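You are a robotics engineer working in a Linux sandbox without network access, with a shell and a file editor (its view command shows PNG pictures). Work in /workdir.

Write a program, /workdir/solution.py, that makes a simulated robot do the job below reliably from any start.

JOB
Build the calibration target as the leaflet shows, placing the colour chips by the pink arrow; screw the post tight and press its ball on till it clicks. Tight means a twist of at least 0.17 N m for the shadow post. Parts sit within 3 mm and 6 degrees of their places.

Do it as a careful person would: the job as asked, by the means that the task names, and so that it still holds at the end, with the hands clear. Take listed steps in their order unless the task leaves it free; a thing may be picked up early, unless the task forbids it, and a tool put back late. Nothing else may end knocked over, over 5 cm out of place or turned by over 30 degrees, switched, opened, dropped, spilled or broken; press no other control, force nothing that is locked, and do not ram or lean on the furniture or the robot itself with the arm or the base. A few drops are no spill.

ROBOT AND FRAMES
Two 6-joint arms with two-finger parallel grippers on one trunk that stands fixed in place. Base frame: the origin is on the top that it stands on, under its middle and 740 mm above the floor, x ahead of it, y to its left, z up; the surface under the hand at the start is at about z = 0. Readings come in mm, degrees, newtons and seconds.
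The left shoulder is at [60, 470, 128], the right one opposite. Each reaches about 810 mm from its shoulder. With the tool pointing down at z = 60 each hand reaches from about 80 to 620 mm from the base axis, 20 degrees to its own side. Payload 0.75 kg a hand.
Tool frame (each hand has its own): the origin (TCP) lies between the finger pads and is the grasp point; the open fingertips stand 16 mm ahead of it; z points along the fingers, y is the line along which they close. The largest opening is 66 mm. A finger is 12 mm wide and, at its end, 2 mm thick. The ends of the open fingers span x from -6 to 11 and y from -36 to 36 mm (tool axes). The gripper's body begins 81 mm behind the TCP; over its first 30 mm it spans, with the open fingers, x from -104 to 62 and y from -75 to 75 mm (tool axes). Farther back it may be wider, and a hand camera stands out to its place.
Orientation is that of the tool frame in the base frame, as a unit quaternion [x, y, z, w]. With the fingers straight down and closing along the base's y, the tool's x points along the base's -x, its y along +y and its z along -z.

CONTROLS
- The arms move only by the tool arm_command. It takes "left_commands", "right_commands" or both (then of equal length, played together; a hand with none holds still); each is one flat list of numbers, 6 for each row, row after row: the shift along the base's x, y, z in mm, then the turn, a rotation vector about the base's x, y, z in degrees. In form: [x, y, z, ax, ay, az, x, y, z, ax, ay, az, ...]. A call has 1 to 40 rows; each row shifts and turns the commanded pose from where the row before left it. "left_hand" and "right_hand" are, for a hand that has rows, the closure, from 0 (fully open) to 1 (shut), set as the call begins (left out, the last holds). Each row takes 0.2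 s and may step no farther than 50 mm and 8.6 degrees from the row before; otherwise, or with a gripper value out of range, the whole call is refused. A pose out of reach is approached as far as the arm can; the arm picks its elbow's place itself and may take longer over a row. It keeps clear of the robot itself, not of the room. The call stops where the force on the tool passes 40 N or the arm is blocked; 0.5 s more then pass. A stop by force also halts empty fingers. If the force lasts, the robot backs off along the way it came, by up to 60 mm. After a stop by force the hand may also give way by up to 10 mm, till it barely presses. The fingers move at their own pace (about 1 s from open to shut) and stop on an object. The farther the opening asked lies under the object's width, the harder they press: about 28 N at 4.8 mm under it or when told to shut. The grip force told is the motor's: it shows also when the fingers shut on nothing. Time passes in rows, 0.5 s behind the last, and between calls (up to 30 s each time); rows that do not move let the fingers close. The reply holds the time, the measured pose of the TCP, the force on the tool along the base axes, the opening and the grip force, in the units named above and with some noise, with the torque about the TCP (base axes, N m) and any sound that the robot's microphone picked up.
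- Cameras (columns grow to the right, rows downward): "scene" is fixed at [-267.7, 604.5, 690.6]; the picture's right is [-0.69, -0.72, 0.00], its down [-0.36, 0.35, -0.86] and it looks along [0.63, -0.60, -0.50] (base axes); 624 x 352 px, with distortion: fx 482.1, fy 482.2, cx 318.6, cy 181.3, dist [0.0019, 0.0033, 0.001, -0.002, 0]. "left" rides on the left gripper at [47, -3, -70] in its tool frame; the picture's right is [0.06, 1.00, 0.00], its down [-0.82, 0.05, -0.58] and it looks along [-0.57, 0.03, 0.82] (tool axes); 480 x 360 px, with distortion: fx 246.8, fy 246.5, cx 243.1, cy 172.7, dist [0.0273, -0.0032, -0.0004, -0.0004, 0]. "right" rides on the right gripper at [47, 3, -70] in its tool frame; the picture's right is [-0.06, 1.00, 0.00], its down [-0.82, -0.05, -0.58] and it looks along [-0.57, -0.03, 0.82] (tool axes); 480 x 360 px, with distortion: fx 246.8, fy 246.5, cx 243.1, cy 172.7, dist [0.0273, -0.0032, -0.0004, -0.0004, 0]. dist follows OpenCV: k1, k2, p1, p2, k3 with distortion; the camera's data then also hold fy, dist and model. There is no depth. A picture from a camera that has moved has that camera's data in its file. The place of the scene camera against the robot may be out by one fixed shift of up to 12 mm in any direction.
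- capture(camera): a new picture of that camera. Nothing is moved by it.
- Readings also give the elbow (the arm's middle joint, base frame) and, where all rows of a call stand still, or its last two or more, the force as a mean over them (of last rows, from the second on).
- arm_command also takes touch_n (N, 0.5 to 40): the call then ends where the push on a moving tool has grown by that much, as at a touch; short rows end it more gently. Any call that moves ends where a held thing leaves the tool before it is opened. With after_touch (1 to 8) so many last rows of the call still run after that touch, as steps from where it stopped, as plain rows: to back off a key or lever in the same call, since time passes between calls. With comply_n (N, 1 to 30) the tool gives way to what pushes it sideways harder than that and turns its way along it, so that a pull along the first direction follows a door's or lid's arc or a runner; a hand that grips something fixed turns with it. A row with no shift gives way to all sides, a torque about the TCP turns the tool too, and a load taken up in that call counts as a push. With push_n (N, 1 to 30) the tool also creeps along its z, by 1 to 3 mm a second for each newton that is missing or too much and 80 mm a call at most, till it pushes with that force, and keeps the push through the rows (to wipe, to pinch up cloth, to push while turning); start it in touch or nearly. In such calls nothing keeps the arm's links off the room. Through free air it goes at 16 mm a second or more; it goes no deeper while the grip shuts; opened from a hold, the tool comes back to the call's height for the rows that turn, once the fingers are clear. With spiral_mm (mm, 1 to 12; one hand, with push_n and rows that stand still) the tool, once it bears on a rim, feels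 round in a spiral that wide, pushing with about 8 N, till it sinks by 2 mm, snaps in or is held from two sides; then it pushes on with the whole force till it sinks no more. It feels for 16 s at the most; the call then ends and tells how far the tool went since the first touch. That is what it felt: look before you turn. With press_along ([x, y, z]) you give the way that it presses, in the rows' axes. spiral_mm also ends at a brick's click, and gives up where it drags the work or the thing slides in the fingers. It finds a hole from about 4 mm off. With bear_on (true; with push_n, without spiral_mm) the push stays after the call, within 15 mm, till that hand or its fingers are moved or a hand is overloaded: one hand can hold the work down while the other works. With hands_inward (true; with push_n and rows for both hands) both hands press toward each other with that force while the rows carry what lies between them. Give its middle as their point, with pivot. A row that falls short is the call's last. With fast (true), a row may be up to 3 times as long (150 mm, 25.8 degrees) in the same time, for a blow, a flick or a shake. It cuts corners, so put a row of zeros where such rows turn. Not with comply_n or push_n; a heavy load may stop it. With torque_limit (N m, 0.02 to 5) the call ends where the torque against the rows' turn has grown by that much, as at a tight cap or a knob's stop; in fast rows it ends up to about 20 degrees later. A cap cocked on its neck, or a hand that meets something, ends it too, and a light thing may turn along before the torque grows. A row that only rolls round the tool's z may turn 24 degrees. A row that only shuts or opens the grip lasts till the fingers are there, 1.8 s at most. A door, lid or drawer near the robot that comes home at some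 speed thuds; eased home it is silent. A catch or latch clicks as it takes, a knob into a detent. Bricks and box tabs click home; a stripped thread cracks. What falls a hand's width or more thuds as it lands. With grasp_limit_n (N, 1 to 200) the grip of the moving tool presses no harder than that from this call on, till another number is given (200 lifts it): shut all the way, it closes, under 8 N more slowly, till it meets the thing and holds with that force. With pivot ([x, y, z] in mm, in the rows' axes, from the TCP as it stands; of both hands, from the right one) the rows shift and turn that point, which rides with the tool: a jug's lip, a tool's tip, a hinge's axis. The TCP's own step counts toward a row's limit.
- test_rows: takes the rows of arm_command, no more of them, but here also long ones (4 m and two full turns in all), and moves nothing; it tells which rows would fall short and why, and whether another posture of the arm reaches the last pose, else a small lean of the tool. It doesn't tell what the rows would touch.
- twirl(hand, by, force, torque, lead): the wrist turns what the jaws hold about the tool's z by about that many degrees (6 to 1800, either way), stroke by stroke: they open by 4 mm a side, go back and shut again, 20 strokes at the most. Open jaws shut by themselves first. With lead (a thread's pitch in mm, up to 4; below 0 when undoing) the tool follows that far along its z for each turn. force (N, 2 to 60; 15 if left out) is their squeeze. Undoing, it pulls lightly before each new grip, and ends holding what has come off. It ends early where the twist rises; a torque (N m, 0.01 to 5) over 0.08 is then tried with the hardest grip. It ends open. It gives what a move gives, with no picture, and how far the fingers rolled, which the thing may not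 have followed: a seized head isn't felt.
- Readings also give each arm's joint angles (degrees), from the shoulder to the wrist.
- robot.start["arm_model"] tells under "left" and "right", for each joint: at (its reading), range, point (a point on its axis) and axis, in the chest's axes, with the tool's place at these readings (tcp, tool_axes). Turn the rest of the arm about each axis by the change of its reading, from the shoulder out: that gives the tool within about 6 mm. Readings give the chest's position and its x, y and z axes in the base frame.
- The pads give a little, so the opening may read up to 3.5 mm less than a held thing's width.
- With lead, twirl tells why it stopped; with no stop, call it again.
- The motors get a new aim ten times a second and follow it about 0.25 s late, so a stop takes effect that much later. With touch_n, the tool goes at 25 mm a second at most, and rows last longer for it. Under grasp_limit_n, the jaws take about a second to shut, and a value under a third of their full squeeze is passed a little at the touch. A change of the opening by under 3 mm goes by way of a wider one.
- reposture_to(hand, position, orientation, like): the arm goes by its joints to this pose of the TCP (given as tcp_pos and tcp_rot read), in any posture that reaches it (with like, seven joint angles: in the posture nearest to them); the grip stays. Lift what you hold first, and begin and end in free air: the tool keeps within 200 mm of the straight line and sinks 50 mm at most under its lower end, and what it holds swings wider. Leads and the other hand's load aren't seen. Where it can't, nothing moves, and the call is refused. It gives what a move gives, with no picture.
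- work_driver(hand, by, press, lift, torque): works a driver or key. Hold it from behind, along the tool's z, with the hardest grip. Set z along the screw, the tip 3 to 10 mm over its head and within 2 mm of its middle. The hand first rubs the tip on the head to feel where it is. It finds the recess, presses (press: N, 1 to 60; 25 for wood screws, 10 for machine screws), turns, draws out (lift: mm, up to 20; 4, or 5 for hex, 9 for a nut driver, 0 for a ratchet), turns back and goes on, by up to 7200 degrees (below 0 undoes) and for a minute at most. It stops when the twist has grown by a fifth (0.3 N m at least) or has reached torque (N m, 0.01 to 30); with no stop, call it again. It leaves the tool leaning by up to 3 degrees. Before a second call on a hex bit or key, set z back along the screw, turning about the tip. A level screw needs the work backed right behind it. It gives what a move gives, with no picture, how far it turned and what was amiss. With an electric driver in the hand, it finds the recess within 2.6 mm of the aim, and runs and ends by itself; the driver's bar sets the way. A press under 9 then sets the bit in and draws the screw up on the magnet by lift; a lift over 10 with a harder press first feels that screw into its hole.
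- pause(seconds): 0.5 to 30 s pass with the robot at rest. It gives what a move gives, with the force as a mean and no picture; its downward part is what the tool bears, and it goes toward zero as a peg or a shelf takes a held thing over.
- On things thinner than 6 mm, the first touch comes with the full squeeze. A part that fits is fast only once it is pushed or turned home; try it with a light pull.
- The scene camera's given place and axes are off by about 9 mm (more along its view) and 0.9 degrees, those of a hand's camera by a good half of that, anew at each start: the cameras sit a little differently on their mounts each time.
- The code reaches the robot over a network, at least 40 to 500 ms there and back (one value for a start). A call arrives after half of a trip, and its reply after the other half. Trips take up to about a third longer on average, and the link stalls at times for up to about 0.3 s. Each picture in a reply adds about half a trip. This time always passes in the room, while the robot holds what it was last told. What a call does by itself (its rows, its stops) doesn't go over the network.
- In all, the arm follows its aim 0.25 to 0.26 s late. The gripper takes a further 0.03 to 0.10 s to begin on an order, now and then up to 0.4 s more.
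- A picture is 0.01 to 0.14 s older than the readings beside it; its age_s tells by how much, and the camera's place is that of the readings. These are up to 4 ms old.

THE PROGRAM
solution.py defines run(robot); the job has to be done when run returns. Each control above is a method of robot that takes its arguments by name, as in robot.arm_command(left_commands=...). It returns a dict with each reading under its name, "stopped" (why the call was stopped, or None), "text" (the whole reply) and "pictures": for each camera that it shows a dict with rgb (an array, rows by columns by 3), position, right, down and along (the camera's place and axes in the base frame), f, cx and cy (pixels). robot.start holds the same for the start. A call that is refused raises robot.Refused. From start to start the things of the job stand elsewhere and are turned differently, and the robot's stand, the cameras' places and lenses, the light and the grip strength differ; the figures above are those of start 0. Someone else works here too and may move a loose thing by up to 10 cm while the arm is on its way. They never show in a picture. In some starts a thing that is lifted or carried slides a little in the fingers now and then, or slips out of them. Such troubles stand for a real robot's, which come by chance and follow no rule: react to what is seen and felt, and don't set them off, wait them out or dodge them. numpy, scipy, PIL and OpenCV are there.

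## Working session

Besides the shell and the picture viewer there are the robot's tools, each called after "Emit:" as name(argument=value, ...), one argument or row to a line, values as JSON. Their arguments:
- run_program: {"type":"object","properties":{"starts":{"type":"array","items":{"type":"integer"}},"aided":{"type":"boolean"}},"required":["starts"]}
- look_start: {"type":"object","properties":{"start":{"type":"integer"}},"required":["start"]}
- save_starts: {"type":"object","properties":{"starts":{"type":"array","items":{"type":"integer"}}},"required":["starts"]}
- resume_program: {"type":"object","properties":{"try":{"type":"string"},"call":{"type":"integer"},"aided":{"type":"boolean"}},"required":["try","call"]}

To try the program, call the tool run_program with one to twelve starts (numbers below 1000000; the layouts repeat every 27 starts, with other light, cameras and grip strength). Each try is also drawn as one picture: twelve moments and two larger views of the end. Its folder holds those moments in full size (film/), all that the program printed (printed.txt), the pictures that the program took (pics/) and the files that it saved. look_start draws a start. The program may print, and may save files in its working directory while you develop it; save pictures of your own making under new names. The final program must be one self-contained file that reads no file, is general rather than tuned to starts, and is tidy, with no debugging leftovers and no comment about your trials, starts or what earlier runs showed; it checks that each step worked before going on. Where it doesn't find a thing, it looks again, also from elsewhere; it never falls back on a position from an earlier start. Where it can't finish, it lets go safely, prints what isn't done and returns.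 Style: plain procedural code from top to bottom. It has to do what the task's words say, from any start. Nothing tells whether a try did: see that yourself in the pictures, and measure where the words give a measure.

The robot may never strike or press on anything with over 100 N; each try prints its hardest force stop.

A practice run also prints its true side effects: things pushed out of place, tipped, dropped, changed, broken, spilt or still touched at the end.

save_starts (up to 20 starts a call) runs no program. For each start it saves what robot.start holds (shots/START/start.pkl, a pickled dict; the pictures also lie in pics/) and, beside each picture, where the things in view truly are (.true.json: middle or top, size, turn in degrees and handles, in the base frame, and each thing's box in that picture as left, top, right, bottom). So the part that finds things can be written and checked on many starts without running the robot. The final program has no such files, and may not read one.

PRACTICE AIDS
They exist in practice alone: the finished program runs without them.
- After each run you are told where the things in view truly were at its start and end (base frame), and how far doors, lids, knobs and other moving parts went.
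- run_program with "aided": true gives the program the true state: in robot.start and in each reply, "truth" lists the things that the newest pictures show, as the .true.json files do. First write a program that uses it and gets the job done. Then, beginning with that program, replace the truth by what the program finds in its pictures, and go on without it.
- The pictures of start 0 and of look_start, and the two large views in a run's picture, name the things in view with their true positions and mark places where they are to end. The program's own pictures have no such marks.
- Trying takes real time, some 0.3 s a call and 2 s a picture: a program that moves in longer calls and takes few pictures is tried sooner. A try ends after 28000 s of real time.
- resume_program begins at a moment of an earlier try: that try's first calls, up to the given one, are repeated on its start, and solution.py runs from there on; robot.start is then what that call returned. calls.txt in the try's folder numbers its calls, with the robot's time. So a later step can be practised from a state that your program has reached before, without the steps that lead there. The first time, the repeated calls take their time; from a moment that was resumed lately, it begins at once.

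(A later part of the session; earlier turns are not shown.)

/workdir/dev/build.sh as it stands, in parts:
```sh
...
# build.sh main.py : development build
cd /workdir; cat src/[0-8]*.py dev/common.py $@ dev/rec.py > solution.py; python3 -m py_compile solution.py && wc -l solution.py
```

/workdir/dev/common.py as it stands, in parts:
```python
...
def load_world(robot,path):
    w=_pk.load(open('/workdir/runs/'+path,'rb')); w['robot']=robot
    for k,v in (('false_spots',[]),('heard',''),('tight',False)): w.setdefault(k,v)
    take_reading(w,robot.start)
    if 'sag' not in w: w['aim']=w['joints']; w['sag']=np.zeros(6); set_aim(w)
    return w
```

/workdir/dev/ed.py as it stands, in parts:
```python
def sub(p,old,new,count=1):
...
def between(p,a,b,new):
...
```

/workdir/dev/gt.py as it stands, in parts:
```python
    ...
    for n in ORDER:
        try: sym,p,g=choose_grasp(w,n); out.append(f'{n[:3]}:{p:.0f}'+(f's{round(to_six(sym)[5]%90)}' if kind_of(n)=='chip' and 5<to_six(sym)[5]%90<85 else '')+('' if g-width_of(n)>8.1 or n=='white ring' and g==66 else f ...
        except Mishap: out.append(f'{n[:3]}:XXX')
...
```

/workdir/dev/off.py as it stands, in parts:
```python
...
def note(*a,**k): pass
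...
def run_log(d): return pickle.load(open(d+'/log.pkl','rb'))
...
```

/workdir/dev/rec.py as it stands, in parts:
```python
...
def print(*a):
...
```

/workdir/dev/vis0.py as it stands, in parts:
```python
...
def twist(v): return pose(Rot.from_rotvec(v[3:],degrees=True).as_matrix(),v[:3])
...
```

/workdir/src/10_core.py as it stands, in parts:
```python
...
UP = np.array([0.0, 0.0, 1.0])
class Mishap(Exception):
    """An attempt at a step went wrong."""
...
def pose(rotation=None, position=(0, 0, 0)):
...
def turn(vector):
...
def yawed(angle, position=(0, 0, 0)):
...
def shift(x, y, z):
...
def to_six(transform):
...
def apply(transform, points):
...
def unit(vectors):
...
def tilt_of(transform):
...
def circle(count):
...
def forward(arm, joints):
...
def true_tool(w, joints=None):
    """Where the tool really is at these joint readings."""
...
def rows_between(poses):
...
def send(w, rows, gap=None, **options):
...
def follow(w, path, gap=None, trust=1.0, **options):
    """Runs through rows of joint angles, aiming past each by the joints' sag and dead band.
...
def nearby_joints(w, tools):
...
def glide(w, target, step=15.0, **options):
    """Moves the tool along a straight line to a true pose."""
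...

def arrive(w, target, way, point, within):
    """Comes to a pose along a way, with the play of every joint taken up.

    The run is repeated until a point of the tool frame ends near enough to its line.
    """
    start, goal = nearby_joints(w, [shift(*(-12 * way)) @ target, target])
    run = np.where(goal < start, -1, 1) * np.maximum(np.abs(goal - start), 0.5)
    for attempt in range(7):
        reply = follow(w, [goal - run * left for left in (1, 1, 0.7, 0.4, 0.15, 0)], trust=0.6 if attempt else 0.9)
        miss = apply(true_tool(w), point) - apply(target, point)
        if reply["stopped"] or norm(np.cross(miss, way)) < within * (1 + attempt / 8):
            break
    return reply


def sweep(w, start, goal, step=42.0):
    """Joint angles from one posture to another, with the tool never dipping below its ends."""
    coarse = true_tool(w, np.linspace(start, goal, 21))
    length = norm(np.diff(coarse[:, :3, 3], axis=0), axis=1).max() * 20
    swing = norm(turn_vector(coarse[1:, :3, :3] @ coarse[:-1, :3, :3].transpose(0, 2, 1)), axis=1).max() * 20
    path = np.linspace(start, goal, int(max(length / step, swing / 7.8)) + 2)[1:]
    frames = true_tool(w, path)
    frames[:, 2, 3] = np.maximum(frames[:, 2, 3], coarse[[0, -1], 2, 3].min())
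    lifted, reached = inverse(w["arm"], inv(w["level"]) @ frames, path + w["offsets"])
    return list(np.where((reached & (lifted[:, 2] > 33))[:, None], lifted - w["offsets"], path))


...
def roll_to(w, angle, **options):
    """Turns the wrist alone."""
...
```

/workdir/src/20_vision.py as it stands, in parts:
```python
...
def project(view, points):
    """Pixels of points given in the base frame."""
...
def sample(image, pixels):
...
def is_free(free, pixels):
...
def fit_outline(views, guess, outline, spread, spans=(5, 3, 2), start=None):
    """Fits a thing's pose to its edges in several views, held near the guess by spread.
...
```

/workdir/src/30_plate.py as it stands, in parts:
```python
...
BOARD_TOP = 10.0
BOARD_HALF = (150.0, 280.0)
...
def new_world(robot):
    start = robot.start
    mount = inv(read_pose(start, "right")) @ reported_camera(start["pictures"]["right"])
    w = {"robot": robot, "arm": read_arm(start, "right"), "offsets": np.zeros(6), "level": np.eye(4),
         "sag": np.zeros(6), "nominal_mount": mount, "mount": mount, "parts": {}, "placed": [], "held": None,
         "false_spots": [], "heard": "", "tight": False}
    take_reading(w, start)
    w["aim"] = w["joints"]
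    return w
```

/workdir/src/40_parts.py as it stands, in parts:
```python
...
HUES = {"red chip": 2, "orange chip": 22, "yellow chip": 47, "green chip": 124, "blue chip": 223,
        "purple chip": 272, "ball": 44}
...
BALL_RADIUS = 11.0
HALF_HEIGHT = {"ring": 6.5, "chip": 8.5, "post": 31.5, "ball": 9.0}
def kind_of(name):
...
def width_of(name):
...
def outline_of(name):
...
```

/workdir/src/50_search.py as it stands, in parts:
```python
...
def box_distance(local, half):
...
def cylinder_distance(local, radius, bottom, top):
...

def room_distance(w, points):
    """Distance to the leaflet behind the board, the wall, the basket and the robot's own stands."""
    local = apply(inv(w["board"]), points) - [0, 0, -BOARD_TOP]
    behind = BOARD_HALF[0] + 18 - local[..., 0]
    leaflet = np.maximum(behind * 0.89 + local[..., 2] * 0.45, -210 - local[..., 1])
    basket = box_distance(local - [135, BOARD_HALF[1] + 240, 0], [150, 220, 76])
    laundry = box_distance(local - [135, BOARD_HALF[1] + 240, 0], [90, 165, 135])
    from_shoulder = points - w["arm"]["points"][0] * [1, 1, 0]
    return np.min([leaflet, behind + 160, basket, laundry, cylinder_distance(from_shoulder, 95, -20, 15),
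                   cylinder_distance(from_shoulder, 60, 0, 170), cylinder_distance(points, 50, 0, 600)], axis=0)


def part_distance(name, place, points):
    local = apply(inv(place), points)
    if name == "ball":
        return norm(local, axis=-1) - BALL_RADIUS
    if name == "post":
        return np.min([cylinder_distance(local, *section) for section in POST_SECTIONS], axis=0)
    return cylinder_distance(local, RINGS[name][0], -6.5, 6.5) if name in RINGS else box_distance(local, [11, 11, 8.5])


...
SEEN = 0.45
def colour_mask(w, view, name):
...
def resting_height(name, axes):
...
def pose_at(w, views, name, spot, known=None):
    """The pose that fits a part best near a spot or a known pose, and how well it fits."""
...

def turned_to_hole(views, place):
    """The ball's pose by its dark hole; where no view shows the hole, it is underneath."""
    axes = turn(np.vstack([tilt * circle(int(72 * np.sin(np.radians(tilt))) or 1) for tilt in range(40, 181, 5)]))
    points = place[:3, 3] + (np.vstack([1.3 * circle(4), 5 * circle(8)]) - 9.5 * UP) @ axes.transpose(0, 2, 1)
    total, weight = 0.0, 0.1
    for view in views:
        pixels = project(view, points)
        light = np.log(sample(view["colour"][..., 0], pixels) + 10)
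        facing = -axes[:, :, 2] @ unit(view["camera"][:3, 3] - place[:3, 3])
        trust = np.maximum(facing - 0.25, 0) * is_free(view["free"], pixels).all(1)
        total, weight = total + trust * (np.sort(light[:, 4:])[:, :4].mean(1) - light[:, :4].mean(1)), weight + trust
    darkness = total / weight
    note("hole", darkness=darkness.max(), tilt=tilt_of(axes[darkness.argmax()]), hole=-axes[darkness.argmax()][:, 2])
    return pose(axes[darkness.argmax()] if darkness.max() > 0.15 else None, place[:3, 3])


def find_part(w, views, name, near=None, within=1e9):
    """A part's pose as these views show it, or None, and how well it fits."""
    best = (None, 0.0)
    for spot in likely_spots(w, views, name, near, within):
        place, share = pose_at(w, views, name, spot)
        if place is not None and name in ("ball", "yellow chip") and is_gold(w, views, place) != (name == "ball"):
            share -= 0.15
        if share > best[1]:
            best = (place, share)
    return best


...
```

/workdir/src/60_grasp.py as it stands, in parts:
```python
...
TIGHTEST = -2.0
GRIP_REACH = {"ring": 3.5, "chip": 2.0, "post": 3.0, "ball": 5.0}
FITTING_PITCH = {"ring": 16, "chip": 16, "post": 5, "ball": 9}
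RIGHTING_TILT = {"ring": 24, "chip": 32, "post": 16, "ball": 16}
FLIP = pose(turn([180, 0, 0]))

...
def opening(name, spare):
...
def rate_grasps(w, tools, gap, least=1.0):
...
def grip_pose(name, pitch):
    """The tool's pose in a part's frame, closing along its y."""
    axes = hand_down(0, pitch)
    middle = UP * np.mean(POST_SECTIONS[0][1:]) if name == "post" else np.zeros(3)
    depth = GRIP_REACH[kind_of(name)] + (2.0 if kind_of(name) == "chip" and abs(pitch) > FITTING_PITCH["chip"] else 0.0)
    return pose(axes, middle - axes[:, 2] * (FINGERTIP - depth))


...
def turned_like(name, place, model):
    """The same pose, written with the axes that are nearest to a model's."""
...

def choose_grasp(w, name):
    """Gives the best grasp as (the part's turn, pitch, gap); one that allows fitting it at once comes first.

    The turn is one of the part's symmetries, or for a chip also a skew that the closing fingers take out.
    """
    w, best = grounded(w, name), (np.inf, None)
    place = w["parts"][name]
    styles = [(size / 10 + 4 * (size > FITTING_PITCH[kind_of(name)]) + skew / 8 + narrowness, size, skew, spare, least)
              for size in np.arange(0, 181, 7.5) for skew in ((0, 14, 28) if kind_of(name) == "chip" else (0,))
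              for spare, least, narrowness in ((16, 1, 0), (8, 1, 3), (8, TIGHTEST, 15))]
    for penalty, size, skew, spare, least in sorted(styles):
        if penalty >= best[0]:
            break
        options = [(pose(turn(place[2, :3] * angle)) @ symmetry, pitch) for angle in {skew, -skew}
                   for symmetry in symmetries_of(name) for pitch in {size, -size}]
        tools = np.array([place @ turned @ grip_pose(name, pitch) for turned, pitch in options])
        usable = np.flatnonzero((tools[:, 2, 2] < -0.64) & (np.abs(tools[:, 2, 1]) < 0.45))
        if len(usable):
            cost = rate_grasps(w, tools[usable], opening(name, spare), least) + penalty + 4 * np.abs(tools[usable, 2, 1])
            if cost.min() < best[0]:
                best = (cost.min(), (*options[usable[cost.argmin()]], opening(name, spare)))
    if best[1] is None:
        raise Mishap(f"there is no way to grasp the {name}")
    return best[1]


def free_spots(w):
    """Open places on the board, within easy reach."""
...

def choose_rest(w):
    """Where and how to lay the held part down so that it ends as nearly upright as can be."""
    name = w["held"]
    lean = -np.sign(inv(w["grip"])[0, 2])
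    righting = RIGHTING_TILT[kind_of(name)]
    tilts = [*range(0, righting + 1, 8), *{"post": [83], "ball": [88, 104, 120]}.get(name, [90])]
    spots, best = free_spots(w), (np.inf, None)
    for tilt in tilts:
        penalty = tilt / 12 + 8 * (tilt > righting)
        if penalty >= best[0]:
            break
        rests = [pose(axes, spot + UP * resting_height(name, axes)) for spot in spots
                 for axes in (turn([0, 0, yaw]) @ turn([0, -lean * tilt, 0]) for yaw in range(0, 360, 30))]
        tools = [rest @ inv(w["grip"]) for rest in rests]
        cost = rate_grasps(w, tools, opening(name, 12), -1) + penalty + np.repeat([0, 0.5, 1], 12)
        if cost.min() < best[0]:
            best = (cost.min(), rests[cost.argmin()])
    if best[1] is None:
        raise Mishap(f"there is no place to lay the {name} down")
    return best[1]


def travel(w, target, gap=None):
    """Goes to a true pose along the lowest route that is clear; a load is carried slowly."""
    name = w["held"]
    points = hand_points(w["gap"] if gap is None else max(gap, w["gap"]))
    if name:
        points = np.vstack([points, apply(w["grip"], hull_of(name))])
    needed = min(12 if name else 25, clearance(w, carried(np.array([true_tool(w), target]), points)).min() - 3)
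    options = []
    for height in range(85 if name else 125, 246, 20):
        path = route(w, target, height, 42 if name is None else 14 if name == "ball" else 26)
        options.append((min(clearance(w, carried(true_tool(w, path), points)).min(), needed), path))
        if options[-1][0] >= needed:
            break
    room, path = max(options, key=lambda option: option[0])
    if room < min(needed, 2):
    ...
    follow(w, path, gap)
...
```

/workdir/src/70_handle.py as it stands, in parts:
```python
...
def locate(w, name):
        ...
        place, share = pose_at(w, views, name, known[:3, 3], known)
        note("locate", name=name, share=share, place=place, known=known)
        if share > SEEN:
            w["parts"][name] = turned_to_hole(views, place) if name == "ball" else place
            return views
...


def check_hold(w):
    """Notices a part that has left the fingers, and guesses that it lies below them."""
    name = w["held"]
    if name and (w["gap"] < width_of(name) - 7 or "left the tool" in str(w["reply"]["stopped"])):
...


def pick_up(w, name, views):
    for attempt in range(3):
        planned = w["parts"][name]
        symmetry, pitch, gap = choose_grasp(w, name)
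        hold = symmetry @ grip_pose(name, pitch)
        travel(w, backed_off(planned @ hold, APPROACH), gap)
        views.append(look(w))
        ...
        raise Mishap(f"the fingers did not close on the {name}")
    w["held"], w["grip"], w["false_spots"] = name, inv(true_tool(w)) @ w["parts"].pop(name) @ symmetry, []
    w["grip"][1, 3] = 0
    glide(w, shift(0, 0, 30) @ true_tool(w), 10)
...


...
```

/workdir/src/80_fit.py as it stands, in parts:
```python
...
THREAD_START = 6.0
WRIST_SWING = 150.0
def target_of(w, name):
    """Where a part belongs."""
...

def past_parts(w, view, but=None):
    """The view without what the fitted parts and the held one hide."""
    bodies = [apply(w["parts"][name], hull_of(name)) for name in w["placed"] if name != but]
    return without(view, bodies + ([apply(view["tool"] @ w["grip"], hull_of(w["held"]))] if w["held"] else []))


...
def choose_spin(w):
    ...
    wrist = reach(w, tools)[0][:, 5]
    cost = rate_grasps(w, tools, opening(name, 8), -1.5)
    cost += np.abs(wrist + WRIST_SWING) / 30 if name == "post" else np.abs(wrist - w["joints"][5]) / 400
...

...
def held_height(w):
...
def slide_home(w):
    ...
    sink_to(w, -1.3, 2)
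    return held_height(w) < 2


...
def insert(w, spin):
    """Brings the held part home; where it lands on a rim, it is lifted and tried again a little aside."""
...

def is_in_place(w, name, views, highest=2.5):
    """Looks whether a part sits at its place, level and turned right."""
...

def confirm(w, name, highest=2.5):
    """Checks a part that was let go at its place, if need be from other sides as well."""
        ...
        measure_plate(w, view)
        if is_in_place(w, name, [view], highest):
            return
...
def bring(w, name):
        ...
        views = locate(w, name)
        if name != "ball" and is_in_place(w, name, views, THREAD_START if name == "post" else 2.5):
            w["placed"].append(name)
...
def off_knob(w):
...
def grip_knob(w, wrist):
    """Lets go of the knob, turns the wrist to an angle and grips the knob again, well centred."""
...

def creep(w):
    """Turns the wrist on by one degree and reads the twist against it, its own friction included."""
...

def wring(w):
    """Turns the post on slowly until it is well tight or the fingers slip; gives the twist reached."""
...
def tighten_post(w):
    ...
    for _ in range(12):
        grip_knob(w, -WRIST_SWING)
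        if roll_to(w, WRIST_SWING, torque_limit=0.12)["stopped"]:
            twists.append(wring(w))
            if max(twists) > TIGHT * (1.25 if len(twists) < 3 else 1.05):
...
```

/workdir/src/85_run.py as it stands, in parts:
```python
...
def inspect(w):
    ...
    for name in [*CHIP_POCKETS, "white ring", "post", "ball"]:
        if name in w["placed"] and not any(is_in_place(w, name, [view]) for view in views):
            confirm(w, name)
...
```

```bash
cd /workdir; python3 - <<'E'
import sys; sys.path.insert(0,'dev')
from ed import *
# room model
between('50_search.py','def room_distance','def part_distance','''def room_distance(w, points):
    """Distance to the leaflet behind the board, the basket beside it and the robot's own stands."""
    local = apply(inv(w["board"]), points) - [0, 0, -BOARD_TOP]
    leaflet = (BOARD_HALF[0] + 18 - local[..., 0]) * 0.89 + local[..., 2] * 0.45
    basket = box_distance(local - [135, BOARD_HALF[1] + 240, 0], [150, 220, 76])
    laundry = box_distance(local - [135, BOARD_HALF[1] + 240, 0], [90, 165, 135])
    from_shoulder = points - w["arm"]["points"][0] * [1, 1, 0]
    return np.min([leaflet, basket, laundry, cylinder_distance(from_shoulder, 95, -20, 15),
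                   cylinder_distance(from_shoulder, 85, 0, 220), cylinder_distance(points, 50, 0, 600)], axis=0)


''')
# arrive gives up where it is held back
between('10_core.py','def arrive','def sweep','''def arrive(w, target, way, point, within):
    """Comes to a pose along a way, with the play of every joint taken up.

    The run is repeated until a point of the tool frame ends near enough to its line.
    """
    start, goal = nearby_joints(w, [shift(*(-12 * way)) @ target, target])
    run, sag = np.where(goal < start, -1, 1) * np.maximum(np.abs(goal - start), 0.5), w["sag"]
    for attempt in range(7):
        reply = follow(w, [goal - run * left for left in (1, 1, 0.7, 0.4, 0.15, 0)], trust=0.6 if attempt else 0.9)
        miss = apply(true_tool(w), point) - apply(target, point)
        note("arrive", attempt=attempt, miss=miss, along=miss @ way)
        if attempt and norm(miss) > 7:
            w["sag"] = sag
            raise Mishap("something is in the hand's way")
        if reply["stopped"] or (norm(np.cross(miss, way)) < within * (1 + attempt / 8) and norm(miss) < 4):
            break


''')
# grasps
sub('60_grasp.py','GRIP_REACH = {"ring": 3.5, "chip": 2.0,','GRIP_REACH = {"ring": 3.5, "chip": 1.2,')
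sub('60_grasp.py','(2.0 if kind_of(name) == "chip"','(2.5 if kind_of(name) == "chip"')
sub('60_grasp.py','def choose_grasp(w, name):','def choose_grasp(w, name, failed):')
sub('60_grasp.py','''    The turn is one of the part's symmetries, or for a chip also a skew that the closing fingers take out.
''','''    The turn is one of the part's symmetries, or for a chip also a skew that the closing fingers take out.
    Tool poses like those that have failed are shunned.
''')
sub('60_grasp.py','''+ skew / 8 + narrowness, size, skew, spare, least)
              for size in np.arange(0, 181, 7.5) for skew in ((0, 14, 28) if kind_of(name) == "chip" else (0,))''','''+ skew ** 2 / 100 + narrowness, size, skew, spare, least)
              for size in np.arange(0, 181, 7.5) for skew in ((0, 10, 19, 28) if kind_of(name) == "chip" else (0,))''')
sub('60_grasp.py','''            if cost.min() < best[0]:
                best = (cost.min(), (*options[usable''','''            for tool in failed:
                cost += 3 * (np.abs(tools[usable] - tool) < pose(np.full((3, 3), 0.2), (15, 15, 15)))[:, :3].all((1, 2))
            if cost.min() < best[0]:
                best = (cost.min(), (*options[usable''')
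sub('70_handle.py','''    for attempt in range(3):
        planned = w["parts"][name]
        symmetry, pitch, gap = choose_grasp(w, name)
        hold = symmetry @ grip_pose(name, pitch)
''','''    failed = w["tried"]
    for attempt in range(3):
        planned = w["parts"][name]
        symmetry, pitch, gap = choose_grasp(w, name, failed)
        hold = symmetry @ grip_pose(name, pitch)
        w["tried"] = failed + [planned @ hold]
''')
sub('70_handle.py','''    w["held"], w["grip"], w["false_spots"] = name, inv(true_tool(w)) @ w["parts"].pop(name) @ symmetry, []
''','''    w.update(held=name, grip=inv(true_tool(w)) @ w["parts"].pop(name) @ symmetry, false_spots=[], tried=[])
''')
sub('30_plate.py','"false_spots": [], ','"false_spots": [], "tried": [], ')
between('60_grasp.py','def choose_rest','def travel','''def cradles(w):
    """Places on the table where the board's edge keeps a ball from rolling, with their x toward that edge."""
    return [w["board"] @ yawed(90 * side) @ shift(-half - BALL_RADIUS - 2, along, -BOARD_TOP)
            for side, (half, length) in enumerate([BOARD_HALF, BOARD_HALF[::-1]] * 2)
            for along in np.arange(30 - length, length - 25, 25)]


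def choose_rest(w):
    """Where and how to lay the held part down so that it ends as nearly upright as can be."""
    name = w["held"]
    way_round = yawed(180 * (inv(w["grip"])[0, 2] < 0))
    righting = RIGHTING_TILT[kind_of(name)]
    tilts = [*range(0, righting + 1, 8), *{"post": [83], "ball": range(56, 130, 8)}.get(name, [90])]
    open_spots, best = [yawed(yaw, spot) for spot in free_spots(w) for yaw in range(0, 360, 30)], (np.inf, None)
    for tilt in tilts:
        penalty = tilt / 12 + 8 * (tilt > righting)
        if penalty >= best[0]:
            break
        rolls = name == "ball" and tilt > righting
        axes = turn([0, tilt, 0])
        rests = np.array(cradles(w) if rolls else open_spots) @ pose(axes, UP * resting_height(name, axes)) @ way_round
        cost = penalty + rate_grasps(w, rests @ inv(w["grip"]), opening(name, 12), -1)
        if rolls:
            cost += np.minimum(*[rate_grasps(w, rests @ grip_pose(name, side * (tilt - 30)), opening(name, 12), -1) for side in (1, -1)])
        else:
            cost += np.repeat([0, 0.5, 1], 12)
        if cost.min() < best[0]:
            best = (cost.min(), rests[cost.argmin()])
    if best[1] is None:
        raise Mishap(f"there is no place to lay the {name} down")
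    return best[1]


''')
sub('60_grasp.py','"post": 16, "ball": 16}\nFLIP','"post": 16, "ball": 24}\nFLIP')
sub('70_handle.py','''    check_hold(w)
    w["parts"][name] = true_tool(w) @ w["grip"]
''','''    if name == "ball" and tilt_of(rest) > 45:
        glide(w, shift(*(4 * unit(rest[:3, 2] * [1, 1, 0]))) @ true_tool(w), 1, trust=0)
    check_hold(w)
    w["parts"][name] = true_tool(w) @ w["grip"]
''')
# the hole
between('50_search.py','def turned_to_hole','def find_part','''def turned_to_hole(views, place, known):
    """The ball's pose by its dark hole.

    Where no view shows the hole, the ball lies as it was known to, or else with the hole underneath.
    """
    axes = turn(np.vstack([tilt * circle(int(72 * np.sin(np.radians(tilt))) or 1) for tilt in range(40, 181, 5)]))
    points = place[:3, 3] + (np.vstack([1.3 * circle(4), 5 * circle(8)]) - 9.5 * UP) @ axes.transpose(0, 2, 1)
    total, weight = 0.0, 0.1
    for view in views:
        pixels = project(view, points)
        light = np.log(sample(view["colour"][..., 0], pixels) + 10)
        facing = -axes[:, :, 2] @ unit(view["camera"][:3, 3] - place[:3, 3])
        trust = np.maximum(facing - 0.25, 0) * is_free(view["free"], pixels).all(1)
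        total, weight = total + trust * (np.sort(light[:, 4:])[:, :4].mean(1) - light[:, :4].mean(1)), weight + trust
    darkness = total / weight
    note("hole", darkness=darkness.max(), tilt=tilt_of(axes[darkness.argmax()]), hole=-axes[darkness.argmax()][:, 2], known=-known[:3, 2])
    if darkness.max() > 0.2:
        return pose(axes[darkness.argmax()], place[:3, 3])
    cradled = 45 < tilt_of(known) < 120 and norm(place[:3, 3] - known[:3, 3]) < 5
    return pose(known[:3, :3] if cradled else None, place[:3, 3])


''')
sub('70_handle.py','''        note("locate",''','''        if place is not None and norm(place[:3, 3] - known[:3, 3]) > 4:
            place, share = pose_at(w, views, name, place[:3, 3], place)
        note("locate",''')
sub('70_handle.py','turned_to_hole(views, place) if','turned_to_hole(views, place, known) if')
# in place
between('80_fit.py','def is_in_place','def confirm','''def is_at_place(w, name, place, highest):
    """Whether a pose of a part is that of its place, or no higher over it than given."""
    target = target_of(w, name)
    error = to_six(inv(target) @ turned_like(name, place, target))
    return norm(error[:2]) < 2.5 and -2.5 < error[2] < highest and norm(error[3:]) < 5


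def shows_in_place(w, name, view, highest=2.5):
    """Whether the view shows a part at its place, by its outline and, if it has one, its colour."""
    target = target_of(w, name)
    fits = [fit_outline([view], target @ shift(0, 0, height), outline_of(name), [1, 1, 1, 2, 2, 2], (4, 3, 2, 2))
            for height in np.arange(0, highest, 2.5)]
    place, share, _ = max(fits, key=lambda fit: fit[1])
    note("verify", name=name, share=share, error=to_six(inv(target) @ turned_like(name, place, target)))
    if name in HUES:
        top = project(view, apply(target, 5 * circle(8) + UP * HALF_HEIGHT[kind_of(name)] * (name != "ball")))
        if (sample(np.float32(colour_mask(w, view, name)), top) * is_free(view["free"], top)).sum() < 3:
            return False
    return share > SEEN and is_at_place(w, name, place, highest)


''')
sub('80_fit.py','if is_in_place(w, name, [view], highest):','if shows_in_place(w, name, view, highest):')
sub('80_fit.py','''        if name != "ball" and is_in_place(w, name, views, THREAD_START if name == "post" else 2.5):''','''        if name != "ball" and is_at_place(w, name, w["parts"][name], THREAD_START if name == "post" else 2.5):''')
sub('85_run.py','any(is_in_place(w, name, [view]) for','any(shows_in_place(w, name, view) for')
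sub('80_fit.py','''def past_parts(w, view, but=None):''','''def past_parts(w, view):''')
sub('80_fit.py',''' for name in w["placed"] if name != but]''',''' for name in w["placed"]]''')
sub('80_fit.py','''    cost = rate_grasps(w, tools, opening(name, 8), -1.5)''','''    cost = rate_grasps(w, shift(0, 0, 1.2) @ tools, opening(name, 8), -1.5)''')
sub('80_fit.py','''    return held_height(w) < 2
''','''    return held_height(w) < 3
''')
# strokes
between('80_fit.py','def creep','def wring','''def twist_of(w):
    """The twist against screwing in, the wrist's own friction included."""
    return -true_tool(w)[:3, 2] @ w["reply"]["right_ft_torque"]


def screw_stroke(w):
    """Turns the post on by a swing of the wrist; says whether it has come to its seat."""
    grip_knob(w, -WRIST_SWING)
    for angle in np.linspace(6 - WRIST_SWING, WRIST_SWING, 7):
        stopped = roll_to(w, angle, torque_limit=0.12)["stopped"]
        note("stroke", angle=angle, twist=twist_of(w), off=off_knob(w), stopped=stopped)
        if w["gap"] < width_of("post") - 4 or norm(off_knob(w)[:2]) > 7:
            raise Mishap("the fingers slipped off the post's knob")
        if stopped or twist_of(w) > 0.2:
            return True
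    return False


def creep(w):
    """Turns the wrist on by one degree and reads the twist."""
    aims = np.array([w["aim"], w["aim"] + np.eye(6)[5]])
    w["aim"] = aims[1]
    send(w, rows_between(forward(w["arm"], aims)))
    return twist_of(w)


''')
sub('80_fit.py','''        grip_knob(w, -WRIST_SWING)
        if roll_to(w, WRIST_SWING, torque_limit=0.12)["stopped"]:
''','''        if screw_stroke(w):
''')
s=open('dev/common.py').read().replace("('heard','')","('heard',''),('tried',[])"); open('dev/common.py','w').write(s)
s=open('dev/gt.py').read().replace("choose_grasp(w,n)","choose_grasp(w,n,[])"); open('dev/gt.py','w').write(s)
E
cd dev; python3 gt.py | grep -E "XXX|/|s28|s62|bal:-?[1-9]|pos:-?[1-9]|(bla|gre|whi):-?[1-9][0-9]" ; echo; python3 gt.py 1 | grep -E "XXX|/"; python3 - <<'E'
import sys; sys.argv=sys.argv[:1]
from off import *
import collections
# how large are the misses of the second and later runs of arrive? (from the aims and readings of earlier tries)
for s in (27,29,31,33,35,39,41,42,48,49):
    L,N=run_log(f'/workdir/runs/030_start{s}')
    print(s,[ (round(n['miss'][2],1)) for i,k,n in N if k=='descended'])
E
```

```text
0 bla:-8 gre:-15 whi:0 yel:15s10 ora:8 red:22 pur:0 blu:0 gre:15s80 pos:0 bal:0 2.4
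1 bla:0 gre:0 whi:0 yel:15s10 ora:15s80 red:8 pur:60 blu:0 gre:8 pos:0 bal:-22 1.8
3 bla:0 gre:0 whi:0 yel:0 ora:8 red:15s80 pur:0s80 blu:0 gre:15 pos:0 bal:0 1.5
4 bla:0 gre:-15 whi:0 yel:0 ora:0 red:-15s80 pur:0 blu:0 gre:8 pos:15 bal:0 1.8
5 bla:0 gre:-15 whi:0 yel:0 ora:0 red:-15 pur:0 blu:0 gre:8 pos:0 bal:0 1.4
7 bla:0 gre:-15/8 whi:0 yel:15s62 ora:15 red:15 pur:0 blu:0 gre:0 pos:0 bal:-30 3.6
8 bla:0 gre:0 whi:-8 yel:22s80 ora:8 red:15s80 pur:0 blu:0 gre:15 pos:0 bal:0 1.6
12 bla:-8 gre:0 whi:0 yel:0 ora:-38s19 red:-15 pur:0 blu:0 gre:22s80 pos:-8 bal:105 5.1
15 bla:8 gre:0 whi:0 yel:0 ora:0 red:-30s62 pur:0 blu:0 gre:8 pos:0 bal:0 3.7
16 bla:0 gre:-8 whi:-8 yel:0 ora:-8s28 red:15 pur:0 blu:0 gre:8 pos:0 bal:0 2.1
17 bla:0 gre:0 whi:0 yel:60s62 ora:8 red:15s71 pur:0 blu:0 gre:8 pos:0 bal:0 2.7
19 bla:0 gre:0 whi:0 yel:8 ora:8 red:15s19 pur:0 blu:0 gre:22 pos:0 bal:-22 1.9
22 bla:-52 gre:0 whi:0 yel:15 ora:-30s80 red:-15s19 pur:-60 blu:0 gre:0 pos:0 bal:0 2.9
23 bla:-8 gre:-15 whi:0 yel:0 ora:0 red:15 pur:0 blu:0 gre:8 pos:0 bal:0 1.4
25 bla:0 gre:0 whi:0 yel:8 ora:0 red:15s80 pur:0s10 blu:0 gre:15 pos:0 bal:0 1.8
26 bla:0 gre:0 whi:-15 yel:38 ora:8 red:8 pur:0 blu:0 gre:-15 pos:0 bal:0 1.5

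7 bla:0 gre:-15/8 whi:0 yel:-38s80 ora:15 red:15 pur:0 blu:0 gre:0 pos:0 bal:-30 3.6
17 bla:0 gre:0 whi:0 yel:60/8 ora:8 red:15s80 pur:0 blu:0 gre:8 pos:0 bal:0 2.1
27 [-0.5, -0.6, 1.2, 2.5, 0.2, 0.2, -0.7, -0.0, -2.2, -0.8, -1.2, -1.2, 0.4]
29 [-0.4, 0.5, -0.0, 0.0, 2.1, -0.1, 0.6, -0.1, -0.3, 0.2, -0.6, -0.9]
31 [-0.0, -28.5, -1.8, -1.7, 0.8, 0.2, -0.2, -1.7, 0.3, 0.5, -0.8, 0.2, -0.4]
33 [-0.5, -0.1, 0.2, 0.8, -0.5, -0.1, -0.7, -0.2, 0.1, -0.5, -3.1, 0.5, -0.3]
35 [-1.1, -0.0, -1.7, -0.1, 0.2, -0.5, -0.4, -0.3, -1.0, 0.0, -0.3, 0.1, -0.4, -0.4]
39 [-0.0, -0.0, -0.2, -1.4, -0.5, -0.1, 0.1, 0.4, -1.5, 0.6, 0.3, -0.1, -0.3, 0.5, 0.1, -0.4, 0.3, -0.5, -0.3, -0.7, -0.9, -1.2, -0.2, 0.4]
41 [-0.1, 0.5, 0.0, 0.4, 0.6, -1.5, -0.2, -0.7, -0.0, -0.5, -0.4]
42 [-0.4, -0.7, 0.3, -1.7, -1.6, 0.0, 0.4, 0.8, -0.0, -0.2, -0.0, -0.8, -0.3, 0.6]
48 [0.0, -1.1, 0.4, -0.6, -2.4, 0.0, 1.5, 0.3, 0.5, -0.4, -1.2, -1.5, -0.2, 0.3]
49 [-14.9, 0.2, 0.5, -0.0, -0.5, -0.5, -0.4, -0.8, -0.5, 0.6, -0.1, -0.4, -0.4, 0.2, -0.7]
```

```bash
cd /workdir; ls; wc -l src/*.py; cat dev/build.sh; cat dev/rec.py; cat dev/common.py
```

```text
__pycache__
dev
pics
runs
shots
solution.py
src
start0
  324 src/10_core.py
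  204 src/20_vision.py
  206 src/30_plate.py
  102 src/40_parts.py
  230 src/50_search.py
  184 src/60_grasp.py
  143 src/70_handle.py
  306 src/80_fit.py
   81 src/85_run.py
 1780 total
#!/bin/bash
# build.sh main.py : development build
cd /workdir; cat src/[0-8]*.py dev/common.py $@ dev/rec.py > solution.py; python3 -m py_compile solution.py && wc -l solution.py


# ---- development recorder
import pickle as _pk, time as _tm, traceback as _tb
np.set_printoptions(precision=2,suppress=True,linewidth=200,legacy='1.25')
def _slim(out):
    out=dict(out)
    if out.get('pictures'): out['pictures']={c:{k:v for k,v in p.items() if k!='rgb'} for c,p in out['pictures'].items()}
    return out
import builtins as _b; _print=_b.print
def print(*a):
    if not str(a[0]).startswith('Trying'): _print(*a)
_LOG=[]; _NOTES=[]
def note(kind,**kw):
    if kind=='checkpoint': return save_world(kw['w'],kw['name'].split()[0],quiet=True)
    if kind=='stock': save_world(_W[0],'ready',quiet=True)
    if kind=='mishap': _print(len(_LOG)-1,kw['text'])
    if kind=='rest': _print(len(_LOG)-1,'laid down',kw['name'])
    if kind=='wring': _print('wring',round(kw['reached'],2))
    _NOTES.append((len(_LOG)-1,kind,_pk.loads(_pk.dumps(kw))))
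_W=[None]; _new_world=new_world
def new_world(robot):
    _W[0]=_new_world(robot); return _W[0]
class _Rec:
    def __init__(s,r):
        s._r=r; s.start=r.start; s.Refused=r.Refused; s.log=_LOG; _LOG.append(('start',{},_slim(r.start)))
    def __getattr__(s,n):
        f=getattr(s._r,n)
        def g(**kw):
            out=f(**kw); s.log.append((n,kw,_slim(out)))
            if out.get('stopped') and 'torque grew' not in out['stopped']: print('[stop]',len(s.log)-1,out['stopped'][:90])
            for line in out.get('text','').split('\n'):
                if 'sound' in line or 'heard' in line or 'out of reach' in line: print('[text]',len(s.log)-1,line[:100])
            return out
        return g
_run=run
def run(robot):
    r=_Rec(robot); t=_tm.process_time()
    try: _run(r)
    except Exception: print(_tb.format_exc()[-1500:])
    finally:
        _pk.dump((_LOG,_NOTES),open('log.pkl','wb'))
        print('cpu',round(_tm.process_time()-t,1),'calls',len(r.log)-1)

def save_world(w,label,quiet=False,**extra):
    d={k:v for k,v in w.items() if k not in('robot','reply')}; d.update(extra); d['call']=len(_LOG)-1
    _pk.dump(d,open(f'w_{label}.pkl','wb'))
    if not quiet: print('saved',label,'call',d['call'])
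def load_world(robot,path):
    w=_pk.load(open('/workdir/runs/'+path,'rb')); w['robot']=robot
    for k,v in (('false_spots',[]),('heard',''),('tried',[]),('tight',False)): w.setdefault(k,v)
    take_reading(w,robot.start)
    if 'sag' not in w: w['aim']=w['joints']; w['sag']=np.zeros(6); set_aim(w)
    return w
```

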